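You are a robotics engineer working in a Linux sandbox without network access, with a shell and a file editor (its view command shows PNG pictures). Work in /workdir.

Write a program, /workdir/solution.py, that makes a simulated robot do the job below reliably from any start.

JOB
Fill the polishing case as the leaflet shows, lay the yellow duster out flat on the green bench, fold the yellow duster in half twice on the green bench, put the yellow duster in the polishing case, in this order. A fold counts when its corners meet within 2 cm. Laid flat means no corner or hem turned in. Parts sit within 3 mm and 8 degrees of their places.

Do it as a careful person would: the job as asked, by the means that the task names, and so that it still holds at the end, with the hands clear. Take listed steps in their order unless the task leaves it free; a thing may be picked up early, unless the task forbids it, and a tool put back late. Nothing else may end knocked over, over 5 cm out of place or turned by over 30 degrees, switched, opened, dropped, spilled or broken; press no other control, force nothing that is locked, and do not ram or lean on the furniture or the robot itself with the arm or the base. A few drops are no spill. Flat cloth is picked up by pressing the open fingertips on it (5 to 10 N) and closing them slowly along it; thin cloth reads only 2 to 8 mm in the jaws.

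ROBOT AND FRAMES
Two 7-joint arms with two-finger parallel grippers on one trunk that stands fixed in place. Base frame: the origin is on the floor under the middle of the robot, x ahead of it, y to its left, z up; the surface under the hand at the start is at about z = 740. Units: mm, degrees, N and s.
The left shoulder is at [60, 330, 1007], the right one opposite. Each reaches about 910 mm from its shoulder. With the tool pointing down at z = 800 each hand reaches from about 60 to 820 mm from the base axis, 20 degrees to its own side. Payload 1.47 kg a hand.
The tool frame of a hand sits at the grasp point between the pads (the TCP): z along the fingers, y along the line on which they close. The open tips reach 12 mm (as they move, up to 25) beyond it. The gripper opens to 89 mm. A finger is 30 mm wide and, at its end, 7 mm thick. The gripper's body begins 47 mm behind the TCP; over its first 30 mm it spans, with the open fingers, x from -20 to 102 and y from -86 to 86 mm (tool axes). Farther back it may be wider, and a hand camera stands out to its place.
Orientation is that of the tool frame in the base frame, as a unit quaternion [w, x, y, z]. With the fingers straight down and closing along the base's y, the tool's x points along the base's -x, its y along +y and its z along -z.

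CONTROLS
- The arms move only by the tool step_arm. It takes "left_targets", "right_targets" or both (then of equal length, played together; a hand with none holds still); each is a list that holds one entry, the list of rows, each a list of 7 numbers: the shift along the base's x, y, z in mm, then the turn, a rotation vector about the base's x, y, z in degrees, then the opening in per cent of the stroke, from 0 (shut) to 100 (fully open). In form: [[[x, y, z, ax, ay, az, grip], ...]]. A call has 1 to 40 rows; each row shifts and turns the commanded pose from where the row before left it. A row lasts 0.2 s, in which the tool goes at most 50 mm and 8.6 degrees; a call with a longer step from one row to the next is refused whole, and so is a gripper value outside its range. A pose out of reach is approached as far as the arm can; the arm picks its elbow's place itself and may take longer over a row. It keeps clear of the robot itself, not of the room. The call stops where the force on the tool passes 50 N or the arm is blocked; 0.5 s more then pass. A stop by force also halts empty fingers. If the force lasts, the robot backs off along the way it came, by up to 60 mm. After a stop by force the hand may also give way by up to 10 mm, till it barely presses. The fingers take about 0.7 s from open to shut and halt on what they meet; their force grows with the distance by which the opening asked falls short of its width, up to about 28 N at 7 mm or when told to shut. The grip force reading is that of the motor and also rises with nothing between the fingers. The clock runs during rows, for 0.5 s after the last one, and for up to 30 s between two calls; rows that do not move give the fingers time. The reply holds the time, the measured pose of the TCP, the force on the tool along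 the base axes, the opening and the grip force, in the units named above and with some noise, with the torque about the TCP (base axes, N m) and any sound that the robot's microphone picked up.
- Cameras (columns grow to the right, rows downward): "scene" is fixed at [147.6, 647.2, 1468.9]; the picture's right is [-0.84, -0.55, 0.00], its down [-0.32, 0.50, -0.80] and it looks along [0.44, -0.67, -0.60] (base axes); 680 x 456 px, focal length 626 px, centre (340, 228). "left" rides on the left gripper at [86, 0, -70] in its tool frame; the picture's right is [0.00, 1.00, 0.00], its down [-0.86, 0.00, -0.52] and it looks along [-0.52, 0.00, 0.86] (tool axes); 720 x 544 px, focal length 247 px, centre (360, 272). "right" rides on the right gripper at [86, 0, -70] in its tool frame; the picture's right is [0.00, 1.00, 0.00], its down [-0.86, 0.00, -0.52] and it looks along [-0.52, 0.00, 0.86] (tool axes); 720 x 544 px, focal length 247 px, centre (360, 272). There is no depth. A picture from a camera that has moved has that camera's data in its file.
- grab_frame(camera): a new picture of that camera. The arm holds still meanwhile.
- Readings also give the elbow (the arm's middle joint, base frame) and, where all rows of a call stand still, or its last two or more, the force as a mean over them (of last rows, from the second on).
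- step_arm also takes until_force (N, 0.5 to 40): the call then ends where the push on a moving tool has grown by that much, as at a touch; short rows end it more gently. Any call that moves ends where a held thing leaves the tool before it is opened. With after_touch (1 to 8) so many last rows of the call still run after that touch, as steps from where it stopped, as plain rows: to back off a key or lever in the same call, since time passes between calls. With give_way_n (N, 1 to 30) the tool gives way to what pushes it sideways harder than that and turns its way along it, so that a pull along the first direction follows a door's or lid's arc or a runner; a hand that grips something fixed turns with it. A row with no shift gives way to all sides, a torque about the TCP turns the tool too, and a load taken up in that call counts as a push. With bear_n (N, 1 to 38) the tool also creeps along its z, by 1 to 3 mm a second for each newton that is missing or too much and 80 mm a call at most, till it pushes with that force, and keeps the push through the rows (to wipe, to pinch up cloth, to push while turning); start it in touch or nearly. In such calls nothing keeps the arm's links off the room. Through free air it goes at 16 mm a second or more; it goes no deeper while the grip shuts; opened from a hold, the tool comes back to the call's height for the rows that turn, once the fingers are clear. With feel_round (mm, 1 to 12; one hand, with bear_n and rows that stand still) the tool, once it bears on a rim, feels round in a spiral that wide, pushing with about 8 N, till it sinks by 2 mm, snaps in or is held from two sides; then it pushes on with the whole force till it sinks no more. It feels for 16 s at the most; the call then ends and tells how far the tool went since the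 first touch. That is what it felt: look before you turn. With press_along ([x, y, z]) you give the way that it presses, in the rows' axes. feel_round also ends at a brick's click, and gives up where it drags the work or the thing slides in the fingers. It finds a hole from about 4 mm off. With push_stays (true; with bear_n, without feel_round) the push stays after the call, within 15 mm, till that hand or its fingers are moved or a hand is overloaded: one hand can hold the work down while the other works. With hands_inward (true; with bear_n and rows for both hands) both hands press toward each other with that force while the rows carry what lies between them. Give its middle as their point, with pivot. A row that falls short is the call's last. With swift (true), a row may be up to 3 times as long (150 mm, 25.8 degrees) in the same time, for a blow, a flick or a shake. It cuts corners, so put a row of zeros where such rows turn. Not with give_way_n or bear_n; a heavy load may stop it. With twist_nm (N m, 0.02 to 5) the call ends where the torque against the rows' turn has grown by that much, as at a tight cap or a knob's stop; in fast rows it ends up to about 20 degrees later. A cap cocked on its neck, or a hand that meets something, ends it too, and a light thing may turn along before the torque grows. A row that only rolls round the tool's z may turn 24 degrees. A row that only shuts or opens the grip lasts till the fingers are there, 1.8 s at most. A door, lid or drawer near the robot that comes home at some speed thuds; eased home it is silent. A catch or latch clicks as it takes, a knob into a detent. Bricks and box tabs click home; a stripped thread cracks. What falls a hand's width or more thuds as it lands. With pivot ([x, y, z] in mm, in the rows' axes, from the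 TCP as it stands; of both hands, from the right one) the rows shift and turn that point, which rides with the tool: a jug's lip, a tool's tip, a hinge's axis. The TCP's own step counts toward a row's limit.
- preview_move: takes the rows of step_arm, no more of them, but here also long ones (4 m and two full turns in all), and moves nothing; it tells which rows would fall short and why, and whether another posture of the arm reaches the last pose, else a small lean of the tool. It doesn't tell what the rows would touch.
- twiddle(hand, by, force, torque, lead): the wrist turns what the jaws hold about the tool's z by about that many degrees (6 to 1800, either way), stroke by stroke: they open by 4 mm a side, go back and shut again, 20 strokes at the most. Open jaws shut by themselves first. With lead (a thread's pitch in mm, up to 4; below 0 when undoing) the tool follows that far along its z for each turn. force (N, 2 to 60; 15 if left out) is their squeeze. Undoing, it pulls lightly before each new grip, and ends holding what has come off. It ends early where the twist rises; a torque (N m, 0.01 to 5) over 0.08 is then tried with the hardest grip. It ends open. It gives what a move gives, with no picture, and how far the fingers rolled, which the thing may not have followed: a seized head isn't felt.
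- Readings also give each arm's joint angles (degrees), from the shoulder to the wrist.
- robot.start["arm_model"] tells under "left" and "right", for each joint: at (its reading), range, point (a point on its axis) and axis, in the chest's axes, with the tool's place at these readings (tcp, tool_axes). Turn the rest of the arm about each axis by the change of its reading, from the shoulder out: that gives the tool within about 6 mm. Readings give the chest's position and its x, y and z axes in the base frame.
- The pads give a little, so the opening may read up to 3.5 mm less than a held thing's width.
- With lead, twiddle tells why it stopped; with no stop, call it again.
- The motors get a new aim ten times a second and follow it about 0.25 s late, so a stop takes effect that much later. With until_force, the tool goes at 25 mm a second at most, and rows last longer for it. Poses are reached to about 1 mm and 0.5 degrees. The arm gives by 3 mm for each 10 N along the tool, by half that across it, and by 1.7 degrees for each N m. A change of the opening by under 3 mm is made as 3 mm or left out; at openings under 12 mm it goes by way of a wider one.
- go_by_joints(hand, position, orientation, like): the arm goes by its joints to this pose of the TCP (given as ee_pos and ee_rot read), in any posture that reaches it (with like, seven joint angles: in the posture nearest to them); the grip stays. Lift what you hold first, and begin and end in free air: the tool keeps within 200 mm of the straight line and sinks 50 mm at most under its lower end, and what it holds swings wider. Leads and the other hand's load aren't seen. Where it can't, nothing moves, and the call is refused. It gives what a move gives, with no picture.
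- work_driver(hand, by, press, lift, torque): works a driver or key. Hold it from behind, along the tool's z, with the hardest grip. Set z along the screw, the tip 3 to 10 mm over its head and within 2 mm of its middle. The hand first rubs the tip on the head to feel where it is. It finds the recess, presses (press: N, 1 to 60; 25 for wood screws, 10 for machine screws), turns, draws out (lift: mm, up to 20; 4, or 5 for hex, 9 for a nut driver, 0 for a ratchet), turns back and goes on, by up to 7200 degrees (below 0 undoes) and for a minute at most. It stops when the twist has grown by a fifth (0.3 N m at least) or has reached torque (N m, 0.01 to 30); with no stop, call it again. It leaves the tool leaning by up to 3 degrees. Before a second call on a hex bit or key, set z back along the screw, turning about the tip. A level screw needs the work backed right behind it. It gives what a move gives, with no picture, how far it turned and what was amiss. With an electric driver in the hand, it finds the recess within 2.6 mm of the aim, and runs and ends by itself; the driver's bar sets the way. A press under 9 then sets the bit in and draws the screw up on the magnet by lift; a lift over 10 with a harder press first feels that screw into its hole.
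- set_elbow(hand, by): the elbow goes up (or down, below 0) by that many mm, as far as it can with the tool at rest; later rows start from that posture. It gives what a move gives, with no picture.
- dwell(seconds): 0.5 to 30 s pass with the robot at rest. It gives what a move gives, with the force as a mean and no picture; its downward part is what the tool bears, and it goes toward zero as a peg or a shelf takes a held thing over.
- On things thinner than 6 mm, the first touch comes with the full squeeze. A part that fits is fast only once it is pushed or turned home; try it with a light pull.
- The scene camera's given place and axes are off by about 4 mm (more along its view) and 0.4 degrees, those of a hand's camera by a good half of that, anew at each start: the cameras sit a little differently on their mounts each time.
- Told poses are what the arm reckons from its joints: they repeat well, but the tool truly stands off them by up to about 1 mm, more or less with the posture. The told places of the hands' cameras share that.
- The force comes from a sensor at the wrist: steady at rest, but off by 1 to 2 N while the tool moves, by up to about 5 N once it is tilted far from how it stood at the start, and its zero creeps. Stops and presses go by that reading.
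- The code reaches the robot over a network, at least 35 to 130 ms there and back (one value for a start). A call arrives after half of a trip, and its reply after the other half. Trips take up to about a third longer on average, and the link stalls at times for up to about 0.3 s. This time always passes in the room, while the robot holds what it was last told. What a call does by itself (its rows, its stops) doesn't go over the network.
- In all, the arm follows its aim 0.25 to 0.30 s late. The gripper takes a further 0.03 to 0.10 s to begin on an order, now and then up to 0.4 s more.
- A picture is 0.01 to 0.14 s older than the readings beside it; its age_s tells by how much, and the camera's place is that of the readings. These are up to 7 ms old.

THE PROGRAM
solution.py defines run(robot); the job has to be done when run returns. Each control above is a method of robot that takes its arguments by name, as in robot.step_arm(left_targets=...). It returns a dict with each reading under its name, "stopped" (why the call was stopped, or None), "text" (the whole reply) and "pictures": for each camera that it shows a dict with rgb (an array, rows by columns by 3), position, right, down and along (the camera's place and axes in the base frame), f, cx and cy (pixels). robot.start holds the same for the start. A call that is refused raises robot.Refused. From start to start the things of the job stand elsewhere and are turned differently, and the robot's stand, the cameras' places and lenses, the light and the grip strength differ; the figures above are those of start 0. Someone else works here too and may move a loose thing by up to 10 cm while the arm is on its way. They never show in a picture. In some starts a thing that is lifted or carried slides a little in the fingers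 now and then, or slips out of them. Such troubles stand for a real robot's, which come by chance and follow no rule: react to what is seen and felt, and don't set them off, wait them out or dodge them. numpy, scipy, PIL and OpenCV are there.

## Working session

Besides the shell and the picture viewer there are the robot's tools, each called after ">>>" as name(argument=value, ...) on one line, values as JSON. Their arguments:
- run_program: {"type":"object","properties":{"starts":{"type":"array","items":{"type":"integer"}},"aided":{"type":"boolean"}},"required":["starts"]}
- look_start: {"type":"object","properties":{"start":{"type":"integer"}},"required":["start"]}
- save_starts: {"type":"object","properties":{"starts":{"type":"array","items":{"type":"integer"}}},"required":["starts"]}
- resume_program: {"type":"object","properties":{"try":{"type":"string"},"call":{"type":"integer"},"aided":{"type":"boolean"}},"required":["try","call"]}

Start 0 reads:
time_s: 0.0
left_ee_pos: [387.4, 57.5, 1096.6]
left_ee_rot: [0.0, 0.0, 1.0, 0.0]
left_force: [0.0, 0.0, 0.0]
left_wrist_torque: [0.0, 0.0, 0.0]
left_finger_gap: 88.8
left_gripper_force: 0.0
left_joint angles: [32.9, -10.1, 6.2, 106.5, 1.1, 83.5, -141.2]
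left_elbow: [57.3, 324.9, 1305.0]
right_ee_pos: [454.2, -351.6, 1073.4]
right_ee_rot: [0.0, -0.001, 1.0, -0.001]
right_force: [0.0, 0.0, 0.0]
right_wrist_torque: [0.0, 0.0, 0.0]
right_finger_gap: 88.8
right_gripper_force: 0.1
right_joint angles: [-72.9, -32.6, 52.9, 114.9, 25.3, 86.5, 153.4]
right_elbow: [61.9, -191.9, 1271.0]
chest position: [-0.1, 0.1, 1007.0]
chest axes: [[1.0, 0.0004, 0.0], [-0.0004, 1.0, 0.0], [0.0, 0.0, 1.0]]
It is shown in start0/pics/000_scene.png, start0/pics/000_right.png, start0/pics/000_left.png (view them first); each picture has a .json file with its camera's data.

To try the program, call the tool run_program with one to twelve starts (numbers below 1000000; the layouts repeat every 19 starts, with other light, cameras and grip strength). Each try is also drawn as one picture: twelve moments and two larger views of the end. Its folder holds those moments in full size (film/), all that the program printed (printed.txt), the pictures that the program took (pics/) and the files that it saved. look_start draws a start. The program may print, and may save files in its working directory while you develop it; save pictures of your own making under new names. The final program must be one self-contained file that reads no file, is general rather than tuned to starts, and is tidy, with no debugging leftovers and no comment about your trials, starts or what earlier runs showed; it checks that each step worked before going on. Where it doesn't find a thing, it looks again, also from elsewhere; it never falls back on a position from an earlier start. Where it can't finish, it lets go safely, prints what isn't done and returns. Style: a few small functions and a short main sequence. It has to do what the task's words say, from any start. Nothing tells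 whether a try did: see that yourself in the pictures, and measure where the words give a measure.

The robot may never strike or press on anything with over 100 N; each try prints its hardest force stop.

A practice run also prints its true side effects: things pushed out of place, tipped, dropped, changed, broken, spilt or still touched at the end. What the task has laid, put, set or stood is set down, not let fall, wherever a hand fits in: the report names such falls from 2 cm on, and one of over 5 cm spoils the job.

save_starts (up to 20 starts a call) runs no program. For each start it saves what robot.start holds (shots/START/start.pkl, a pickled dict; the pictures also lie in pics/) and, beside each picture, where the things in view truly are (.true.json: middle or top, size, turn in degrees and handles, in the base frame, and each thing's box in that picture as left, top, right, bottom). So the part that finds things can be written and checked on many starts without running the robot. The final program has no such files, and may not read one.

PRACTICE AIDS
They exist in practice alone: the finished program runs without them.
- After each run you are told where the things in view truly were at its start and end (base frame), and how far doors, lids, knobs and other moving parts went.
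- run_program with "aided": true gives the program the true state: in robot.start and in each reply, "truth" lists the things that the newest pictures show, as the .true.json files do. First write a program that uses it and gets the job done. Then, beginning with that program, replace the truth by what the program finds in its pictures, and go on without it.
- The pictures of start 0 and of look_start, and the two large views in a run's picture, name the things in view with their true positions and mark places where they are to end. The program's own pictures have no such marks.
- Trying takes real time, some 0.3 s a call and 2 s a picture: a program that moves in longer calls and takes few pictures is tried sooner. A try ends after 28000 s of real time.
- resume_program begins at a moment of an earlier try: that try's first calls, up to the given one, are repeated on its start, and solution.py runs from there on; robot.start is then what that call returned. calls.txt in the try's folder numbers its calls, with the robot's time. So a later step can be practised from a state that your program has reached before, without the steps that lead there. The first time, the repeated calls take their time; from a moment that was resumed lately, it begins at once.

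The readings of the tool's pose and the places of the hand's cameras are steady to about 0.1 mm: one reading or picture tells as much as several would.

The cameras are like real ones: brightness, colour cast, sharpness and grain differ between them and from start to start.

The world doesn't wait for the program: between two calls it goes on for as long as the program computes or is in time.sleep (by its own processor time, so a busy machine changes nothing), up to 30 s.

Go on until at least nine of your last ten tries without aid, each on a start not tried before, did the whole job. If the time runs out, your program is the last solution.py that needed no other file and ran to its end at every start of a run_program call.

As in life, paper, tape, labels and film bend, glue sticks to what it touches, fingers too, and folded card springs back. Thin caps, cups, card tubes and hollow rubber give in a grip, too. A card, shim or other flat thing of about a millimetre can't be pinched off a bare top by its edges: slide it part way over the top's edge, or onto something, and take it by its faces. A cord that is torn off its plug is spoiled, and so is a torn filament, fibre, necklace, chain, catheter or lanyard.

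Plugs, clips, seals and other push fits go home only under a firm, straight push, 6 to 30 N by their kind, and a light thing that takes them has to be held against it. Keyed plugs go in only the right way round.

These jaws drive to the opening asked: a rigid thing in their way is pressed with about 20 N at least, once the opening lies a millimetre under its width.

```bash
cd /workdir; ls -laR . | head -50; cat start0/pics/*.json; nproc; free -g; python3 -c "import cv2, scipy, numpy, sys; print(cv2.__version__, scipy.__version__, numpy.__version__, sys.version)"
```

```text
.:
total 16
drwxr-xr-x  4 agent agent 4096 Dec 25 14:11 .
drwxr-xr-x 22 root  root  4096 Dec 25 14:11 ..
drwxr-xr-x  2 agent agent 4096 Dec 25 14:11 pics
drwxr-xr-x  3 agent agent 4096 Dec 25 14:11 start0

./pics:
total 8
drwxr-xr-x 2 agent agent 4096 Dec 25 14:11 .
drwxr-xr-x 4 agent agent 4096 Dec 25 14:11 ..

./start0:
total 12
drwxr-xr-x 3 agent agent 4096 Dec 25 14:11 .
drwxr-xr-x 4 agent agent 4096 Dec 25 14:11 ..
drwxr-xr-x 2 agent agent 4096 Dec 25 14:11 pics

./start0/pics:
total 1444
drwxr-xr-x 2 agent agent   4096 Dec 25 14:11 .
drwxr-xr-x 3 agent agent   4096 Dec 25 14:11 ..
-rw-r--r-- 1 agent agent    194 Jan  1  1970 000_left.json
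-rw-r--r-- 1 agent agent 574220 Jan  1  1970 000_left.png
-rw-r--r-- 1 agent agent    195 Jan  1  1970 000_right.json
-rw-r--r-- 1 agent agent 482332 Jan  1  1970 000_right.png
-rw-r--r-- 1 agent agent    195 Jan  1  1970 000_scene.json
-rw-r--r-- 1 agent agent 396965 Jan  1  1970 000_scene.png
{"position": [301.3, 58.4, 1167.9], "right": [0.0012, 1.0, -0.0016], "down": [0.8551, -0.0001, 0.5184], "along": [0.5184, -0.0019, -0.8551], "f": 246.7, "cx": 360.0, "cy": 272.0, "age_s": 0.039}{"position": [369.1, -352.0, 1143.8], "right": [-0.0011, 1.0, -0.0033], "down": [0.8558, 0.0027, 0.5173], "along": [0.5173, -0.0023, -0.8558], "f": 246.7, "cx": 360.0, "cy": 272.0, "age_s": 0.03}{"position": [147.6, 647.2, 1468.9], "right": [-0.8384, -0.5451, 0.0], "down": [-0.3249, 0.4996, -0.803], "along": [0.4377, -0.6732, -0.596], "f": 626.4, "cx": 340.0, "cy": 228.0, "age_s": 0.017}2
               total        used        free      shared  buff/cache   available
Mem:               3           0           3           0           0           3
Swap:              0           0           0
4.12.0 1.16.1 2.3.5 3.13.15 (main, Aug  5 2026, 12:25:43) [GCC 15.3.0]
```

View /workdir/start0/pics/000_scene.png

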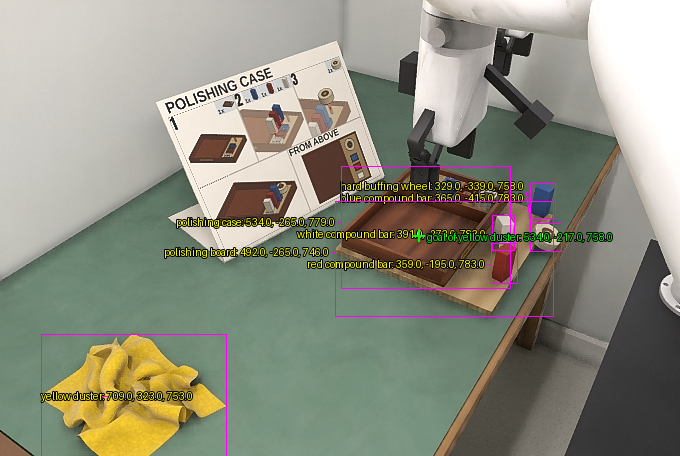

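View /workdir/start0/pics/000_left.png

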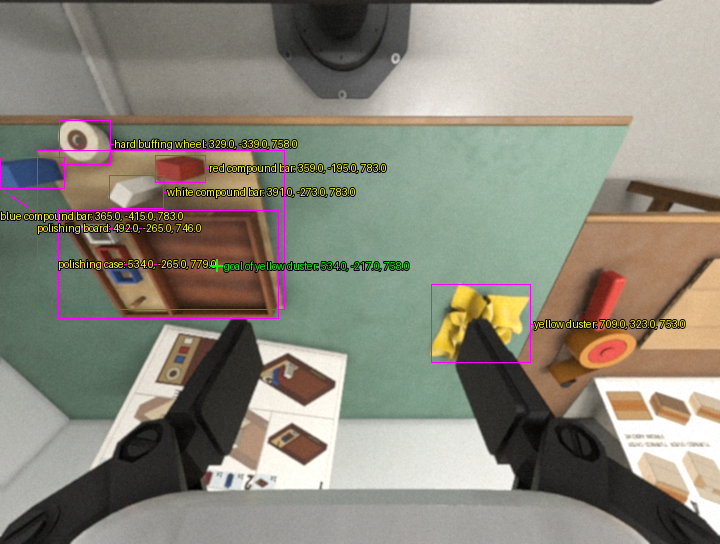

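View /workdir/start0/pics/000_right.png

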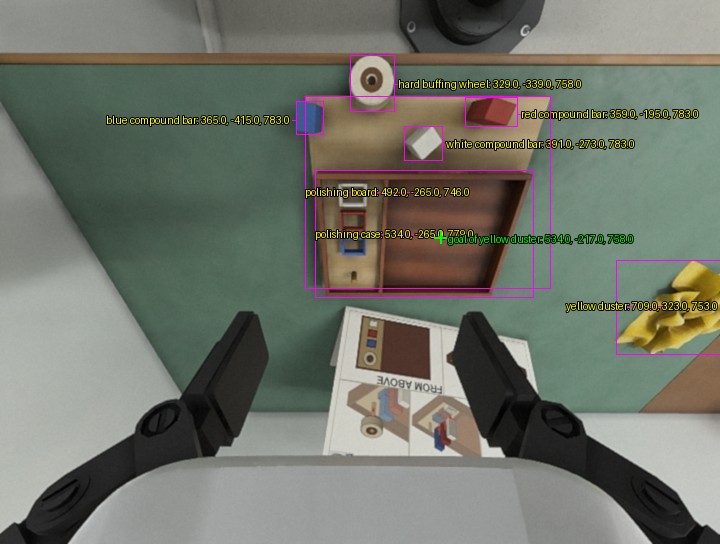

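>>> save_starts(starts=[0,1,2,3,4,5,6,7,8,9,10,11,12,13,14,15,16,17,18])

```text
shots/0: start.pkl, pics/000_scene.true.json, pics/000_right.true.json, pics/000_left.true.json
shots/1: start.pkl, pics/000_scene.true.json, pics/000_right.true.json, pics/000_left.true.json
shots/2: start.pkl, pics/000_scene.true.json, pics/000_right.true.json, pics/000_left.true.json
shots/3: start.pkl, pics/000_scene.true.json, pics/000_right.true.json, pics/000_left.true.json
shots/4: start.pkl, pics/000_scene.true.json, pics/000_right.true.json, pics/000_left.true.json
shots/5: start.pkl, pics/000_scene.true.json, pics/000_right.true.json, pics/000_left.true.json
shots/6: start.pkl, pics/000_scene.true.json, pics/000_right.true.json, pics/000_left.true.json
shots/7: start.pkl, pics/000_scene.true.json, pics/000_right.true.json, pics/000_left.true.json
shots/8: start.pkl, pics/000_scene.true.json, pics/000_right.true.json, pics/000_left.true.json
shots/9: start.pkl, pics/000_scene.true.json, pics/000_right.true.json, pics/000_left.true.json
shots/10: start.pkl, pics/000_scene.true.json, pics/000_right.true.json, pics/000_left.true.json
shots/11: start.pkl, pics/000_scene.true.json, pics/000_right.true.json, pics/000_left.true.json
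shots/12: start.pkl, pics/000_scene.true.json, pics/000_right.true.json, pics/000_left.true.json
shots/13: start.pkl, pics/000_scene.true.json, pics/000_right.true.json, pics/000_left.true.json
shots/14: start.pkl, pics/000_scene.true.json, pics/000_right.true.json, pics/000_left.true.json
shots/15: start.pkl, pics/000_scene.true.json, pics/000_right.true.json, pics/000_left.true.json
shots/16: start.pkl, pics/000_scene.true.json, pics/000_right.true.json, pics/000_left.true.json
shots/17: start.pkl, pics/000_scene.true.json, pics/000_right.true.json, pics/000_left.true.json
shots/18: start.pkl, pics/000_scene.true.json, pics/000_right.true.json, pics/000_left.true.json
```

```bash
cd /workdir; ls shots/0 shots/0/pics; for f in shots/0/pics/*.true.json; do echo $f; cat $f; echo; done; python3 -c "
import pickle
d=pickle.load(open('shots/0/start.pkl','rb'))
for k,v in d.items():
    if k=='pictures': print(k,{c:{kk:(vv if kk!='rgb' else vv.shape) for kk,vv in p.items()} for c,p in v.items()})
    else: print(k,repr(v))
"
```

```text
shots/0:
pics
start.pkl

shots/0/pics:
000_left.json
000_left.png
000_left.true.json
000_right.json
000_right.png
000_right.true.json
000_scene.json
000_scene.png
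000_scene.true.json
shots/0/pics/000_left.true.json
{"time_s": 0.0, "things": [{"name": "white compound bar", "centre": [391.0, -273.0, 783.0], "size": [30.0, 22.0, 62.0], "yaw": 133.0, "tilt": 0, "foot_top_z": [752.0, 814.0], "box": [109, 175, 163, 208]}, {"name": "red compound bar", "centre": [359.0, -195.0, 783.0], "size": [30.0, 22.0, 62.0], "yaw": 77.0, "tilt": 0, "foot_top_z": [752.0, 814.0], "box": [155, 155, 205, 182]}, {"name": "blue compound bar", "centre": [365.0, -415.0, 783.0], "size": [30.0, 22.0, 62.0], "yaw": 171.0, "tilt": 0, "foot_top_z": [752.0, 814.0], "box": [0, 157, 64, 188]}, {"name": "hard buffing wheel", "centre": [329.0, -339.0, 758.0], "size": [54.0, 54.0, 20.0], "yaw": -69.0, "tilt": 21, "foot_top_z": [736.0, 780.0], "box": [59, 120, 110, 164]}, {"name": "yellow duster", "centre": [709.0, 323.0, 753.0], "corners": [[586.0, 264.0, 741.0], [803.0, 238.0, 741.0], [821.0, 393.0, 741.0], [621.0, 420.0, 741.0]], "top_z": 785.0, "own_corners": [[586.0, 264.0, 741.0], [803.0, 238.0, 741.0], [821.0, 393.0, 741.0], [621.0, 420.0, 741.0]], "lies_open": 0.4, "box": [431, 284, 530, 362]}, {"name": "green bench", "top": [695.0, -192.0, 740.0], "size": [1280.0, 780.0], "yaw": -90.0}, {"name": "polishing case", "top": [534.0, -217.0, 758.0], "size": [188.0, 192.0], "yaw": -90.0}, {"name": "polishing case", "centre": [534.0, -265.0, 779.0], "size": [300.0, 208.0, 54.0], "yaw": -90.0, "tilt": 0, "foot_top_z": [752.0, 806.0], "box": [58, 210, 278, 318]}, {"name": "polishing board", "centre": [492.0, -265.0, 746.0], "size": [320.0, 304.0, 12.0], "yaw": -90.0, "tilt": 0, "foot_top_z": [740.0, 752.0], "box": [37, 150, 284, 309]}]}
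shots/0/pics/000_right.true.json
{"time_s": 0.0, "things": [{"name": "white compound bar", "centre": [391.0, -273.0, 783.0], "size": [30.0, 22.0, 62.0], "yaw": 133.0, "tilt": 0, "foot_top_z": [752.0, 814.0], "box": [404, 126, 442, 160]}, {"name": "red compound bar", "centre": [359.0, -195.0, 783.0], "size": [30.0, 22.0, 62.0], "yaw": 77.0, "tilt": 0, "foot_top_z": [752.0, 814.0], "box": [465, 97, 517, 126]}, {"name": "blue compound bar", "centre": [365.0, -415.0, 783.0], "size": [30.0, 22.0, 62.0], "yaw": 171.0, "tilt": 0, "foot_top_z": [752.0, 814.0], "box": [296, 101, 323, 134]}, {"name": "hard buffing wheel", "centre": [329.0, -339.0, 758.0], "size": [54.0, 54.0, 20.0], "yaw": -69.0, "tilt": 21, "foot_top_z": [736.0, 780.0], "box": [350, 55, 394, 111]}, {"name": "yellow duster", "centre": [709.0, 323.0, 753.0], "corners": [[586.0, 264.0, 741.0], [803.0, 238.0, 741.0], [821.0, 393.0, 741.0], [621.0, 420.0, 741.0]], "top_z": 785.0, "own_corners": [[586.0, 264.0, 741.0], [803.0, 238.0, 741.0], [821.0, 393.0, 741.0], [621.0, 420.0, 741.0]], "lies_open": 0.4, "box": [616, 260, 720, 354]}, {"name": "green bench", "top": [695.0, -192.0, 740.0], "size": [1280.0, 780.0], "yaw": -90.0}, {"name": "polishing case", "top": [534.0, -217.0, 758.0], "size": [188.0, 192.0], "yaw": -90.0}, {"name": "polishing case", "centre": [534.0, -265.0, 779.0], "size": [300.0, 208.0, 54.0], "yaw": -90.0, "tilt": 0, "foot_top_z": [752.0, 806.0], "box": [315, 170, 533, 297]}, {"name": "polishing board", "centre": [492.0, -265.0, 746.0], "size": [320.0, 304.0, 12.0], "yaw": -90.0, "tilt": 0, "foot_top_z": [740.0, 752.0], "box": [305, 96, 550, 288]}]}
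shots/0/pics/000_scene.true.json
{"time_s": 0.0, "things": [{"name": "white compound bar", "centre": [391.0, -273.0, 783.0], "size": [30.0, 22.0, 62.0], "yaw": 133.0, "tilt": 0, "foot_top_z": [752.0, 814.0], "box": [492, 215, 514, 250]}, {"name": "red compound bar", "centre": [359.0, -195.0, 783.0], "size": [30.0, 22.0, 62.0], "yaw": 77.0, "tilt": 0, "foot_top_z": [752.0, 814.0], "box": [491, 243, 517, 283]}, {"name": "blue compound bar", "centre": [365.0, -415.0, 783.0], "size": [30.0, 22.0, 62.0], "yaw": 171.0, "tilt": 0, "foot_top_z": [752.0, 814.0], "box": [530, 183, 555, 218]}, {"name": "hard buffing wheel", "centre": [329.0, -339.0, 758.0], "size": [54.0, 54.0, 20.0], "yaw": -69.0, "tilt": 21, "foot_top_z": [736.0, 780.0], "box": [530, 223, 561, 251]}, {"name": "yellow duster", "centre": [709.0, 323.0, 753.0], "corners": [[586.0, 264.0, 741.0], [803.0, 238.0, 741.0], [821.0, 393.0, 741.0], [621.0, 420.0, 741.0]], "top_z": 785.0, "own_corners": [[586.0, 264.0, 741.0], [803.0, 238.0, 741.0], [821.0, 393.0, 741.0], [621.0, 420.0, 741.0]], "lies_open": 0.4, "box": [41, 334, 226, 456]}, {"name": "green bench", "top": [695.0, -192.0, 740.0], "size": [1280.0, 780.0], "yaw": -90.0}, {"name": "polishing case", "top": [534.0, -217.0, 758.0], "size": [188.0, 192.0], "yaw": -90.0}, {"name": "polishing case", "centre": [534.0, -265.0, 779.0], "size": [300.0, 208.0, 54.0], "yaw": -90.0, "tilt": 0, "foot_top_z": [752.0, 806.0], "box": [341, 166, 510, 288]}, {"name": "polishing board", "centre": [492.0, -265.0, 746.0], "size": [320.0, 304.0, 12.0], "yaw": -90.0, "tilt": 0, "foot_top_z": [740.0, 752.0], "box": [335, 201, 553, 316]}]}
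stopped None
text 'time_s: 0.0\nleft_ee_pos: [387.4, 57.5, 1096.6]\nleft_ee_rot: [0.0, 0.0, 1.0, 0.0]\nleft_force: [0.0, 0.0, 0.0]\nleft_wrist_torque: [0.0, 0.0, 0.0]\nleft_finger_gap: 88.8\nleft_gripper_force: 0.0\nleft_joint angles: [32.9, -10.1, 6.2, 106.5, 1.1, 83.5, -141.2]\nleft_elbow: [57.3, 324.9, 1305.0]\nright_ee_pos: [454.2, -351.6, 1073.4]\nright_ee_rot: [0.0, -0.001, 1.0, -0.001]\nright_force: [0.0, 0.0, 0.0]\nright_wrist_torque: [0.0, 0.0, 0.0]\nright_finger_gap: 88.8\nright_gripper_force: 0.1\nright_joint angles: [-72.9, -32.6, 52.9, 114.9, 25.3, 86.5, 153.4]\nright_elbow: [61.9, -191.9, 1271.0]\nchest position: [-0.1, 0.1, 1007.0]\nchest axes: [[1.0, 0.0004, 0.0], [-0.0004, 1.0, 0.0], [0.0, 0.0, 1.0]]'
time_s 0.0
left_ee_pos [387.4, 57.5, 1096.6]
left_ee_rot [0.0, 0.0, 1.0, 0.0]
left_force [0.0, 0.0, 0.0]
left_wrist_torque [0.0, 0.0, 0.0]
left_finger_gap 88.8
left_gripper_force 0.0
left_joint angles [32.9, -10.1, 6.2, 106.5, 1.1, 83.5, -141.2]
left_elbow [57.3, 324.9, 1305.0]
right_ee_pos [454.2, -351.6, 1073.4]
right_ee_rot [0.0, -0.001, 1.0, -0.001]
right_force [0.0, 0.0, 0.0]
right_wrist_torque [0.0, 0.0, 0.0]
right_finger_gap 88.8
right_gripper_force 0.1
right_joint angles [-72.9, -32.6, 52.9, 114.9, 25.3, 86.5, 153.4]
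right_elbow [61.9, -191.9, 1271.0]
chest position [-0.1, 0.1, 1007.0]
chest axes [[1.0, 0.0004, 0.0], [-0.0004, 1.0, 0.0], [0.0, 0.0, 1.0]]
pictures {'scene': {'position': array([ 147.6,  647.2, 1468.9]), 'right': array([-0.8384, -0.5451,  0.    ]), 'down': array([-0.3249,  0.4996, -0.803 ]), 'along': array([ 0.4377, -0.6732, -0.596 ]), 'f': 626.4, 'cx': 340.0, 'cy': 228.0, 'age_s': 0.017, 'rgb': (456, 680, 3)}, 'right': {'position': array([ 369.1, -352. , 1143.8]), 'right': array([-0.0011,  1.    , -0.0033]), 'down': array([0.8558, 0.0027, 0.5173]), 'along': array([ 0.5173, -0.0023, -0.8558]), 'f': 246.7, 'cx': 360.0, 'cy': 272.0, 'age_s': 0.03, 'rgb': (544, 720, 3)}, 'left': {'position': array([ 301.3,   58.4, 1167.9]), 'right': array([ 0.0012,  1.    , -0.0016]), 'down': array([ 8.551e-01, -1.000e-04,  5.184e-01]), 'along': array([ 0.5184, -0.0019, -0.8551]), 'f': 246.7, 'cx': 360.0, 'cy': 272.0, 'age_s': 0.039, 'rgb': (544, 720, 3)}}
arm_model {'left': {'at': [32.89, -10.09, 6.17, 106.48, 1.09, 83.5, -141.2], 'range': [[-175.0, 175.0], [-116.0, 118.0], [-175.0, 175.0], [-3.0, 181.0], [-175.0, 175.0], [-95.0, 178.0], [-175.0, 175.0]], 'point': [[60.0, 330.0, 0.0], [60.0, 330.0, 0.0], [16.9, 357.9, 288.5], [57.0, 325.2, 297.6], [327.9, 105.2, 336.2], [327.9, 105.2, 336.2], [387.2, 57.4, 239.3]], 'axis': [[0.0, 0.0, -1.0], [0.543, 0.8397, 0.0], [0.1471, -0.0951, -0.9845], [0.6287, 0.7774, 0.0188], [-0.774, 0.6232, 0.1122], [0.6272, 0.7789, -0.0001], [-0.0007, 0.0008, 1.0]], 'slides': [False, False, False, False, False, False, False], 'tcp': [387.3, 57.3, 89.5], 'tool_axes': [[-1.0, 0.0008, -0.0007], [0.0008, 1.0, -0.0008], [0.0007, -0.0008, -1.0]]}, 'right': {'at': [-72.92, -32.56, 52.86, 114.92, 25.32, 86.5, 153.41], 'range': [[-175.0, 175.0], [-116.0, 118.0], [-175.0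, 175.0], [-3.0, 181.0], [-175.0, 175.0], [-95.0, 178.0], [-175.0, 175.0]], 'point': [[60.0, -330.0, 0.0], [60.0, -330.0, 0.0], [13.7, -179.3, 246.9], [61.5, -192.5, 264.0], [386.1, -317.2, 313.2], [386.1, -317.2, 313.2], [454.1, -351.3, 216.2]], 'axis': [[0.0, 0.0, 1.0], [0.9559, 0.2938, 0.0], [-0.1581, 0.5145, 0.8428], [0.3798, 0.8196, -0.429], [0.8932, -0.4455, -0.0603], [0.4462, 0.8949, -0.0023], [-0.0004, -0.0024, -1.0]], 'slides': [False, False, False, False, False, False, False], 'tcp': [454.0, -351.7, 66.4], 'tool_axes': [[-1.0, -0.0015, 0.0004], [-0.0015, 1.0, -0.0024], [-0.0004, -0.0024, -1.0]]}}
```

```bash
cd /workdir; mkdir -p dev; cat > dev/montage.py <<'EOF'
import pickle, numpy as np, cv2
for cam in ['scene','left','right']:
    ims=[]
    for s in range(19):
        d=pickle.load(open(f'shots/{s}/start.pkl','rb'))
        im=d['pictures'][cam]['rgb'][:,:,::-1].copy()
        im=cv2.resize(im,(480,int(480*im.shape[0]/im.shape[1])),interpolation=cv2.INTER_AREA)
        cv2.putText(im,str(s),(5,25),0,0.9,(0,0,255),2)
        ims.append(im)
    ims.append(np.zeros_like(ims[0]))
    m=np.vstack([np.hstack(ims[i:i+4]) for i in range(0,20,4)])
    cv2.imwrite(f'dev/m_{cam}.png',m)
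EOF
python3 dev/montage.py
```

```text
(no output)
```

View /workdir/dev/m_scene.png

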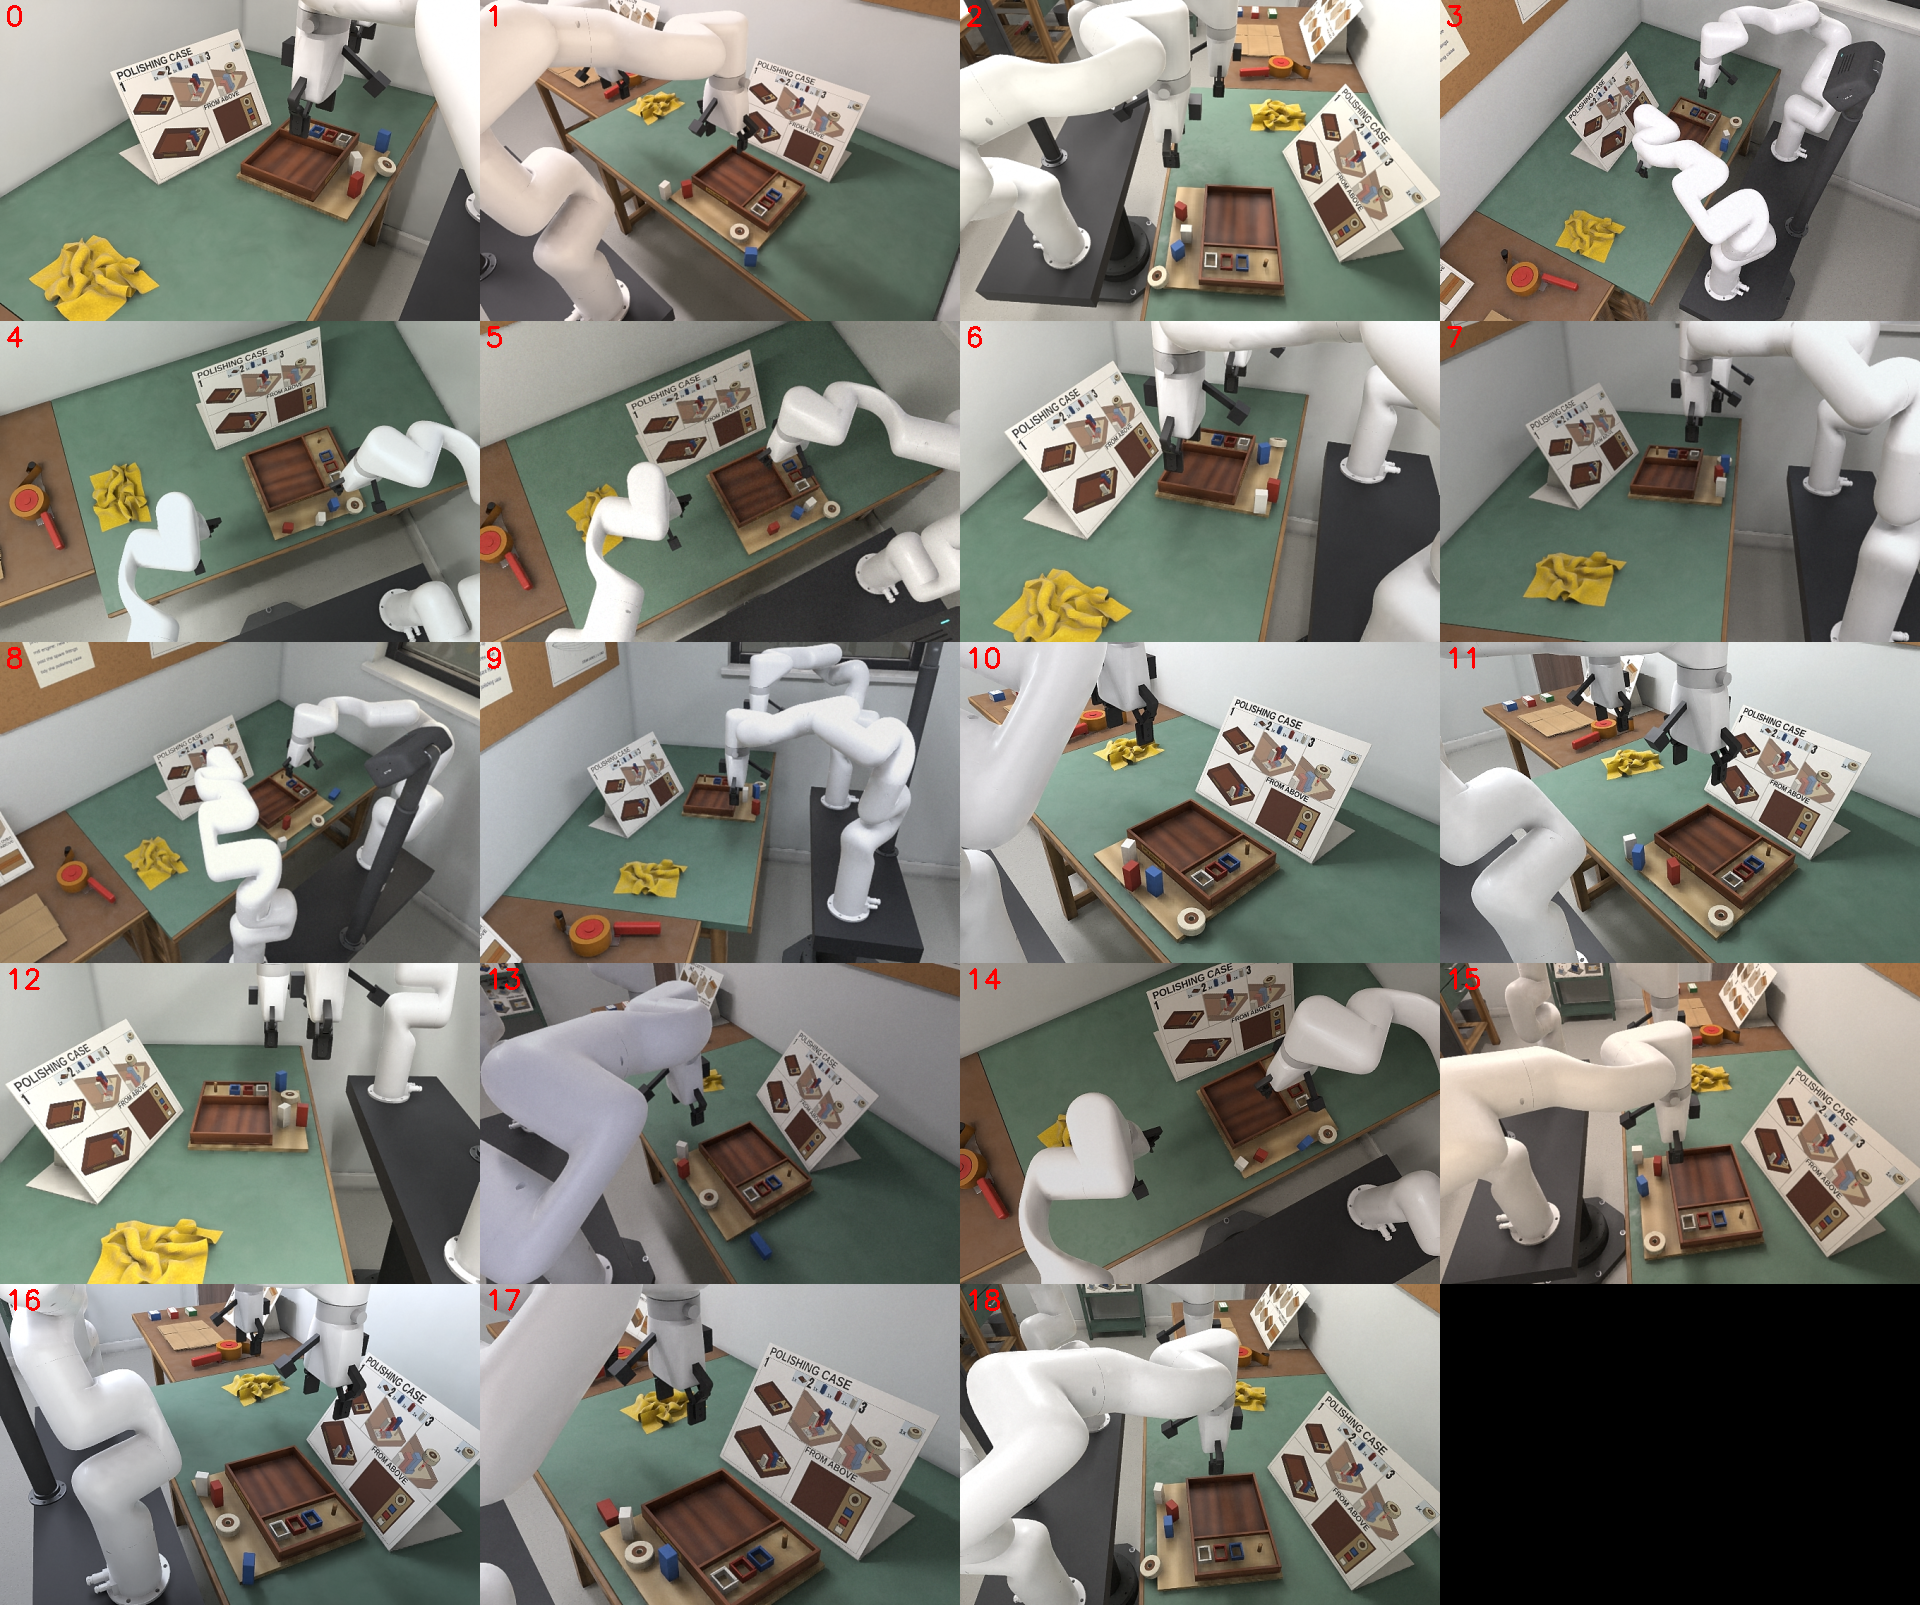

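```bash
cd /workdir; cat > dev/truths.py <<'EOF'
import json,glob,pickle
for s in range(19):
    d=pickle.load(open(f'shots/{s}/start.pkl','rb'))
    th={}
    for c in ['scene','left','right']:
        for t in json.load(open(f'shots/{s}/pics/000_{c}.true.json'))['things']:
            th[(t['name'],'top' in t)]=t
    print('==',s,'L',d['left_ee_pos'],'R',d['right_ee_pos'],'chest',d['chest position'])
    for k,t in sorted(th.items()):
        if 'corners' in t: print('  ',k[0],[int(x) for x in t['centre']],t['top_z'],t['lies_open'],[[int(x) for x in c] for c in t['own_corners']])
        else: print('  ',k[0],[int(x) for x in t.get('centre',t.get('top'))],[int(x) for x in t['size']],t['yaw'],t.get('tilt') or '')
EOF
python3 dev/truths.py
```

```text
== 0 L [387.4, 57.5, 1096.6] R [454.2, -351.6, 1073.4] chest [-0.1, 0.1, 1007.0]
   blue compound bar [365, -415, 783] [30, 22, 62] 171.0 
   green bench [695, -192, 740] [1280, 780] -90.0 
   hard buffing wheel [329, -339, 758] [54, 54, 20] -69.0 21
   polishing board [492, -265, 746] [320, 304, 12] -90.0 
   polishing case [534, -265, 779] [300, 208, 54] -90.0 
   polishing case [534, -217, 758] [188, 192] -90.0 
   red compound bar [359, -195, 783] [30, 22, 62] 77.0 
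   white compound bar [391, -273, 783] [30, 22, 62] 133.0 
   yellow duster [709, 323, 753] 785.0 0.4 [[586, 264, 741], [803, 238, 741], [821, 393, 741], [621, 420, 741]]
== 1 L [455.7, 79.5, 1000.6] R [454.4, -378.9, 1042.6] chest [0.2, -0.2, 1007.2]
   blue compound bar [379, -531, 771] [30, 22, 62] -52.0 
   green bench [745, -292, 740] [1280, 780] -90.0 
   hard buffing wheel [423, -460, 762] [54, 54, 20] -90.0 
   polishing board [542, -365, 746] [320, 304, 12] -90.0 
   polishing case [584, -365, 779] [300, 208, 54] -90.0 
   polishing case [584, -318, 758] [188, 192] -90.0 
   red compound bar [431, -245, 783] [30, 22, 62] -28.0 
   white compound bar [390, -189, 771] [30, 22, 62] -172.0 
   yellow duster [714, 233, 753] 785.0 0.4 [[601, 157, 741], [819, 162, 741], [814, 319, 741], [613, 317, 741]]
== 2 L [457.9, 66.2, 1027.7] R [374.7, -271.7, 1104.4] chest [0.2, 0.2, 1007.0]
   blue compound bar [371, -341, 783] [30, 22, 62] 42.0 
   green bench [695, -192, 740] [1280, 780] -90.0 
   hard buffing wheel [327, -404, 758] [54, 54, 20] 8.0 20
   polishing board [492, -265, 746] [320, 304, 12] -90.0 
   polishing case [534, -265, 779] [300, 208, 54] -90.0 
   polishing case [534, -217, 758] [188, 192] -90.0 
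   red compound bar [366, -218, 783] [30, 22, 62] 150.0 
   white compound bar [389, -290, 783] [30, 22, 62] 0.0 
   yellow duster [691, 271, 753] 785.0 0.39 [[583, 189, 741], [800, 207, 741], [786, 363, 741], [585, 349, 741]]
== 3 L [438.3, 150.6, 1001.5] R [399.1, -234.4, 1050.5] chest [-0.0, 0.1, 1006.8]
   blue compound bar [295, -202, 783] [30, 22, 62] -176.0 
   green bench [645, -142, 740] [1280, 780] -90.0 
   hard buffing wheel [306, -356, 762] [54, 54, 20] 94.0 
   polishing board [442, -215, 746] [320, 304, 12] -90.0 
   polishing case [484, -215, 779] [300, 208, 54] -90.0 
   polishing case [484, -167, 758] [188, 192] -90.0 
   polishing leaflet [766, -93, 873] [420, 193, 265] -91.0 
   red compound bar [339, -62, 783] [30, 22, 62] -1.0 
   white compound bar [306, -245, 783] [30, 22, 62] 136.0 
   yellow duster [582, 388, 753] 785.0 0.4 [[479, 299, 741], [695, 329, 741], [672, 485, 741], [472, 459, 741]]
== 4 L [424.5, 184.7, 1040.3] R [412.7, -266.3, 1034.4] chest [-0.1, -0.1, 1007.0]
   blue compound bar [426, -266, 783] [30, 22, 62] -4.0 
   green bench [745, -142, 740] [1280, 780] -90.0 
   hard buffing wheel [404, -334, 762] [54, 54, 20] -163.0 
   polishing board [542, -215, 746] [320, 304, 12] -90.0 
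   polishing case [584, -215, 779] [300, 208, 54] -90.0 
   polishing case [584, -167, 758] [188, 192] -90.0 
   red compound bar [407, -101, 783] [30, 22, 62] 65.0 
   white compound bar [398, -209, 783] [30, 22, 62] -22.0 
   yellow duster [706, 368, 753] 785.0 0.39 [[589, 299, 741], [807, 291, 741], [812, 448, 741], [611, 458, 741]]
== 5 L [418.3, 198.5, 1052.7] R [433.4, -163.7, 1055.4] chest [0.1, 0.1, 1007.0]
   blue compound bar [334, -201, 783] [30, 22, 62] -146.0 
   green bench [645, -92, 740] [1280, 780] -90.0 
   hard buffing wheel [298, -312, 762] [54, 54, 20] 99.0 
   polishing board [442, -165, 746] [320, 304, 12] -90.0 
   polishing case [484, -165, 779] [300, 208, 54] -90.0 
   polishing case [484, -117, 758] [188, 192] -90.0 
   polishing leaflet [756, -65, 873] [420, 193, 265] -88.0 
   red compound bar [324, -108, 783] [30, 22, 62] -90.0 
   white compound bar [340, -250, 783] [30, 22, 62] -78.0 
   yellow duster [607, 356, 753] 785.0 0.4 [[511, 260, 741], [724, 306, 741], [690, 459, 741], [493, 420, 741]]
== 6 L [433.2, 162.8, 1060.9] R [419.2, -196.1, 1035.3] chest [0.1, 0.1, 1007.3]
   blue compound bar [342, -275, 783] [30, 22, 62] -145.0 
   green bench [645, -142, 740] [1280, 780] -90.0 
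   hard buffing wheel [313, -385, 759] [54, 54, 20] -111.0 22
   polishing board [442, -215, 746] [320, 304, 12] -90.0 
   polishing case [484, -215, 779] [300, 208, 54] -90.0 
   polishing case [484, -167, 758] [188, 192] -90.0 
   polishing leaflet [763, -80, 873] [420, 193, 265] -96.0 
   red compound bar [292, -115, 783] [30, 22, 62] -5.0 
   white compound bar [315, -63, 783] [30, 22, 62] -171.0 
   yellow duster [638, 332, 753] 785.0 0.4 [[510, 289, 741], [721, 237, 741], [758, 389, 741], [563, 440, 741]]
== 7 L [461.9, 28.4, 1084.4] R [428.4, -323.5, 1020.8] chest [0.0, 0.1, 1007.1]
   blue compound bar [393, -362, 783] [30, 22, 62] -172.0 
   green bench [745, -242, 740] [1280, 780] -90.0 
   hard buffing wheel [398, -419, 762] [54, 54, 20] -7.0 
   polishing board [542, -315, 746] [320, 304, 12] -90.0 
   polishing case [584, -315, 779] [300, 208, 54] -90.0 
   polishing case [584, -267, 758] [188, 192] -90.0 
   red compound bar [410, -279, 783] [30, 22, 62] -64.0 
   white compound bar [397, -202, 783] [30, 22, 62] 176.0 
   yellow duster [734, 222, 753] 785.0 0.39 [[621, 147, 741], [839, 150, 741], [836, 307, 741], [635, 307, 741]]
== 8 L [448.3, 114.9, 999.1] R [435.5, -262.5, 998.2] chest [0.1, -0.0, 1007.0]
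   blue compound bar [386, -483, 751] [30, 22, 62] -168.0 90
   green bench [695, -192, 740] [1280, 780] -90.0 
   hard buffing wheel [325, -301, 757] [54, 54, 20] 22.0 18
   polishing board [492, -265, 746] [320, 304, 12] -90.0 
   polishing case [534, -265, 779] [300, 208, 54] -90.0 
   polishing case [534, -217, 758] [188, 192] -90.0 
   polishing leaflet [809, -91, 873] [420, 193, 265] -89.0 
   red compound bar [389, -179, 783] [30, 22, 62] 99.0 
   white compound bar [330, -94, 771] [30, 22, 62] -107.0 
   yellow duster [606, 318, 753] 785.0 0.4 [[489, 249, 741], [706, 240, 741], [712, 397, 741], [511, 408, 741]]
== 9 L [438.9, 147.7, 1004.0] R [407.9, -219.3, 1090.5] chest [-0.2, 0.1, 1006.9]
   blue compound bar [405, -292, 783] [30, 22, 62] -54.0 
   green bench [745, -192, 740] [1280, 780] -90.0 
   hard buffing wheel [395, -387, 762] [54, 54, 20] -78.0 
   polishing board [542, -265, 746] [320, 304, 12] -90.0 
   polishing case [584, -265, 779] [300, 208, 54] -90.0 
   polishing case [584, -217, 758] [188, 192] -90.0 
   red compound bar [393, -157, 783] [30, 22, 62] -35.0 
   white compound bar [448, -257, 783] [30, 22, 62] -87.0 
   yellow duster [701, 299, 753] 785.0 0.4 [[593, 216, 741], [810, 234, 741], [796, 390, 741], [596, 377, 741]]
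== 10 L [483.3, 87.7, 1060.8] R [401.3, -230.1, 1097.4] chest [-0.0, -0.0, 1007.2]
   blue compound bar [380, -301, 783] [30, 22, 62] 96.0 
   green bench [695, -192, 740] [1280, 780] -90.0 
   hard buffing wheel [382, -417, 762] [54, 54, 20] -64.0 
   polishing board [492, -265, 746] [320, 304, 12] -90.0 
   polishing case [534, -265, 779] [300, 208, 54] -90.0 
   polishing case [534, -217, 758] [188, 192] -90.0 
   red compound bar [354, -256, 783] [30, 22, 62] 15.0 
   white compound bar [389, -192, 783] [30, 22, 62] 29.0 
   yellow duster [710, 309, 753] 785.0 0.39 [[599, 231, 741], [816, 241, 741], [808, 397, 741], [607, 391, 741]]
== 11 L [462.0, 28.2, 1035.5] R [396.0, -355.8, 1082.6] chest [-0.2, -0.1, 1007.1]
   blue compound bar [348, -207, 783] [30, 22, 62] 34.0 
   green bench [695, -242, 740] [1280, 780] -90.0 
   hard buffing wheel [377, -453, 762] [54, 54, 20] 164.0 
   polishing board [492, -315, 746] [320, 304, 12] -90.0 
   polishing case [534, -315, 779] [300, 208, 54] -90.0 
   polishing case [534, -268, 758] [188, 192] -90.0 
   red compound bar [380, -300, 783] [30, 22, 62] 72.0 
   white compound bar [357, -161, 783] [30, 22, 62] 160.0 
   yellow duster [657, 249, 753] 785.0 0.41 [[525, 217, 741], [731, 146, 741], [781, 294, 741], [592, 363, 741]]
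== 12 L [363.3, 146.7, 1089.7] R [439.7, -144.3, 995.2] chest [-0.0, -0.1, 1007.1]
   blue compound bar [398, -323, 783] [30, 22, 62] -142.0 
   green bench [695, -92, 740] [1280, 780] -90.0 
   hard buffing wheel [373, -260, 762] [54, 54, 20] -90.0 
   polishing board [492, -165, 746] [320, 304, 12] -90.0 
   polishing case [534, -165, 779] [300, 208, 54] -90.0 
   polishing case [534, -117, 758] [188, 192] -90.0 
   polishing leaflet [838, -24, 873] [420, 193, 265] -107.0 
   red compound bar [349, -118, 783] [30, 22, 62] -7.0 
   white compound bar [398, -114, 783] [30, 22, 62] 48.0 
   yellow duster [651, 336, 753] 785.0 0.39 [[532, 270, 741], [750, 256, 741], [759, 413, 741], [558, 428, 741]]
== 13 L [451.6, 101.6, 1033.5] R [411.0, -213.7, 1028.5] chest [-0.0, -0.1, 1007.2]
   blue compound bar [452, -482, 755] [30, 22, 62] -6.0 90
   green bench [745, -192, 740] [1280, 780] -90.0 
   hard buffing wheel [411, -300, 762] [54, 54, 20] -162.0 
   polishing board [542, -265, 746] [320, 304, 12] -90.0 
   polishing case [584, -265, 779] [300, 208, 54] -90.0 
   polishing case [584, -217, 758] [188, 192] -90.0 
   red compound bar [393, -183, 783] [30, 22, 62] 14.0 
   white compound bar [424, -115, 783] [30, 22, 62] -55.0 
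   yellow duster [673, 247, 753] 785.0 0.4 [[542, 212, 741], [749, 146, 741], [796, 296, 741], [605, 359, 741]]
== 14 L [422.0, 190.0, 1045.7] R [419.9, -194.6, 1029.0] chest [-0.0, -0.1, 1007.0]
   blue compound bar [297, -252, 783] [30, 22, 62] 106.0 
   green bench [645, -142, 740] [1280, 780] -90.0 
   hard buffing wheel [292, -330, 762] [54, 54, 20] -29.0 
   polishing board [442, -215, 746] [320, 304, 12] -90.0 
   polishing case [484, -215, 779] [300, 208, 54] -90.0 
   polishing case [484, -167, 758] [188, 192] -90.0 
   polishing leaflet [737, -229, 873] [420, 193, 265] -93.0 
   red compound bar [324, -121, 783] [30, 22, 62] 32.0 
   white compound bar [328, -61, 783] [30, 22, 62] 22.0 
   yellow duster [605, 330, 753] 785.0 0.4 [[510, 233, 741], [723, 283, 741], [687, 434, 741], [489, 392, 741]]
== 15 L [461.7, 29.6, 1014.6] R [433.0, -332.3, 999.8] chest [0.0, -0.0, 1007.1]
   blue compound bar [351, -283, 783] [30, 22, 62] -64.0 
   green bench [695, -242, 740] [1280, 780] -90.0 
   hard buffing wheel [369, -443, 762] [54, 54, 20] 7.0 
   polishing board [492, -315, 746] [320, 304, 12] -90.0 
   polishing case [534, -315, 779] [300, 208, 54] -90.0 
   polishing case [534, -267, 758] [188, 192] -90.0 
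   polishing leaflet [826, -307, 873] [420, 193, 265] -76.0 
   red compound bar [400, -218, 783] [30, 22, 62] -103.0 
   white compound bar [344, -166, 783] [30, 22, 62] 176.0 
   yellow duster [626, 235, 753] 785.0 0.4 [[512, 161, 741], [730, 162, 741], [729, 319, 741], [527, 321, 741]]
== 16 L [495.9, 114.2, 997.3] R [451.1, -326.8, 1064.4] chest [-0.0, -0.1, 1006.9]
   blue compound bar [259, -423, 783] [30, 22, 62] -118.0 
   green bench [595, -192, 740] [1280, 780] -90.0 
   hard buffing wheel [269, -290, 762] [54, 54, 20] 18.0 
   polishing board [392, -265, 746] [320, 304, 12] -90.0 
   polishing case [434, -265, 779] [300, 208, 54] -90.0 
   polishing case [434, -218, 758] [188, 192] -90.0 
   polishing leaflet [685, -280, 873] [420, 193, 265] -97.0 
   red compound bar [274, -208, 783] [30, 22, 62] -90.0 
   white compound bar [254, -163, 783] [30, 22, 62] -33.0 
   yellow duster [614, 292, 753] 785.0 0.4 [[521, 193, 741], [732, 245, 741], [694, 398, 741], [498, 352, 741]]
== 17 L [433.0, 162.4, 1000.9] R [437.7, -151.0, 1043.0] chest [-0.1, -0.0, 1007.0]
   blue compound bar [351, -226, 783] [30, 22, 62] -88.0 
   green bench [645, -142, 740] [1280, 780] -90.0 
   hard buffing wheel [325, -162, 762] [54, 54, 20] -70.0 
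   polishing board [442, -215, 746] [320, 304, 12] -90.0 
   polishing case [484, -215, 779] [300, 208, 54] -90.0 
   polishing case [484, -167, 758] [188, 192] -90.0 
   polishing leaflet [744, -188, 873] [420, 193, 265] -88.0 
   red compound bar [330, -11, 751] [30, 22, 62] 177.0 90
   white compound bar [335, -95, 783] [30, 22, 62] 59.0 
   yellow duster [648, 306, 753] 785.0 0.4 [[543, 219, 741], [759, 245, 741], [740, 401, 741], [540, 379, 741]]
== 18 L [437.4, 150.6, 1067.6] R [439.2, -146.0, 1014.9] chest [-0.1, -0.1, 1006.9]
   blue compound bar [324, -176, 783] [30, 22, 62] -90.0 
   green bench [645, -92, 740] [1280, 780] -90.0 
   hard buffing wheel [276, -269, 758] [54, 54, 20] -116.0 19
   polishing board [442, -165, 746] [320, 304, 12] -90.0 
   polishing case [484, -165, 779] [300, 208, 54] -90.0 
   polishing case [484, -117, 758] [188, 192] -90.0 
   polishing leaflet [790, -144, 873] [420, 193, 265] -76.0 
   red compound bar [336, -127, 783] [30, 22, 62] 125.0 
   white compound bar [301, -63, 783] [30, 22, 62] -104.0 
   yellow duster [627, 425, 753] 785.0 0.4 [[498, 382, 741], [710, 329, 741], [747, 481, 741], [553, 533, 741]]
```

```bash
cd /workdir; python3 -c "
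import cv2
im=cv2.imread('shots/17/pics/000_scene.png'); print(im.shape)
c=im[60:380,350:680]; cv2.imwrite('dev/a.png',cv2.resize(c,None,fx=4,fy=4,interpolation=cv2.INTER_CUBIC))
c=im[240:456,180:540]; cv2.imwrite('dev/b.png',cv2.resize(c,None,fx=4,fy=4,interpolation=cv2.INTER_CUBIC))
"
```

```text
(456, 680, 3)
```

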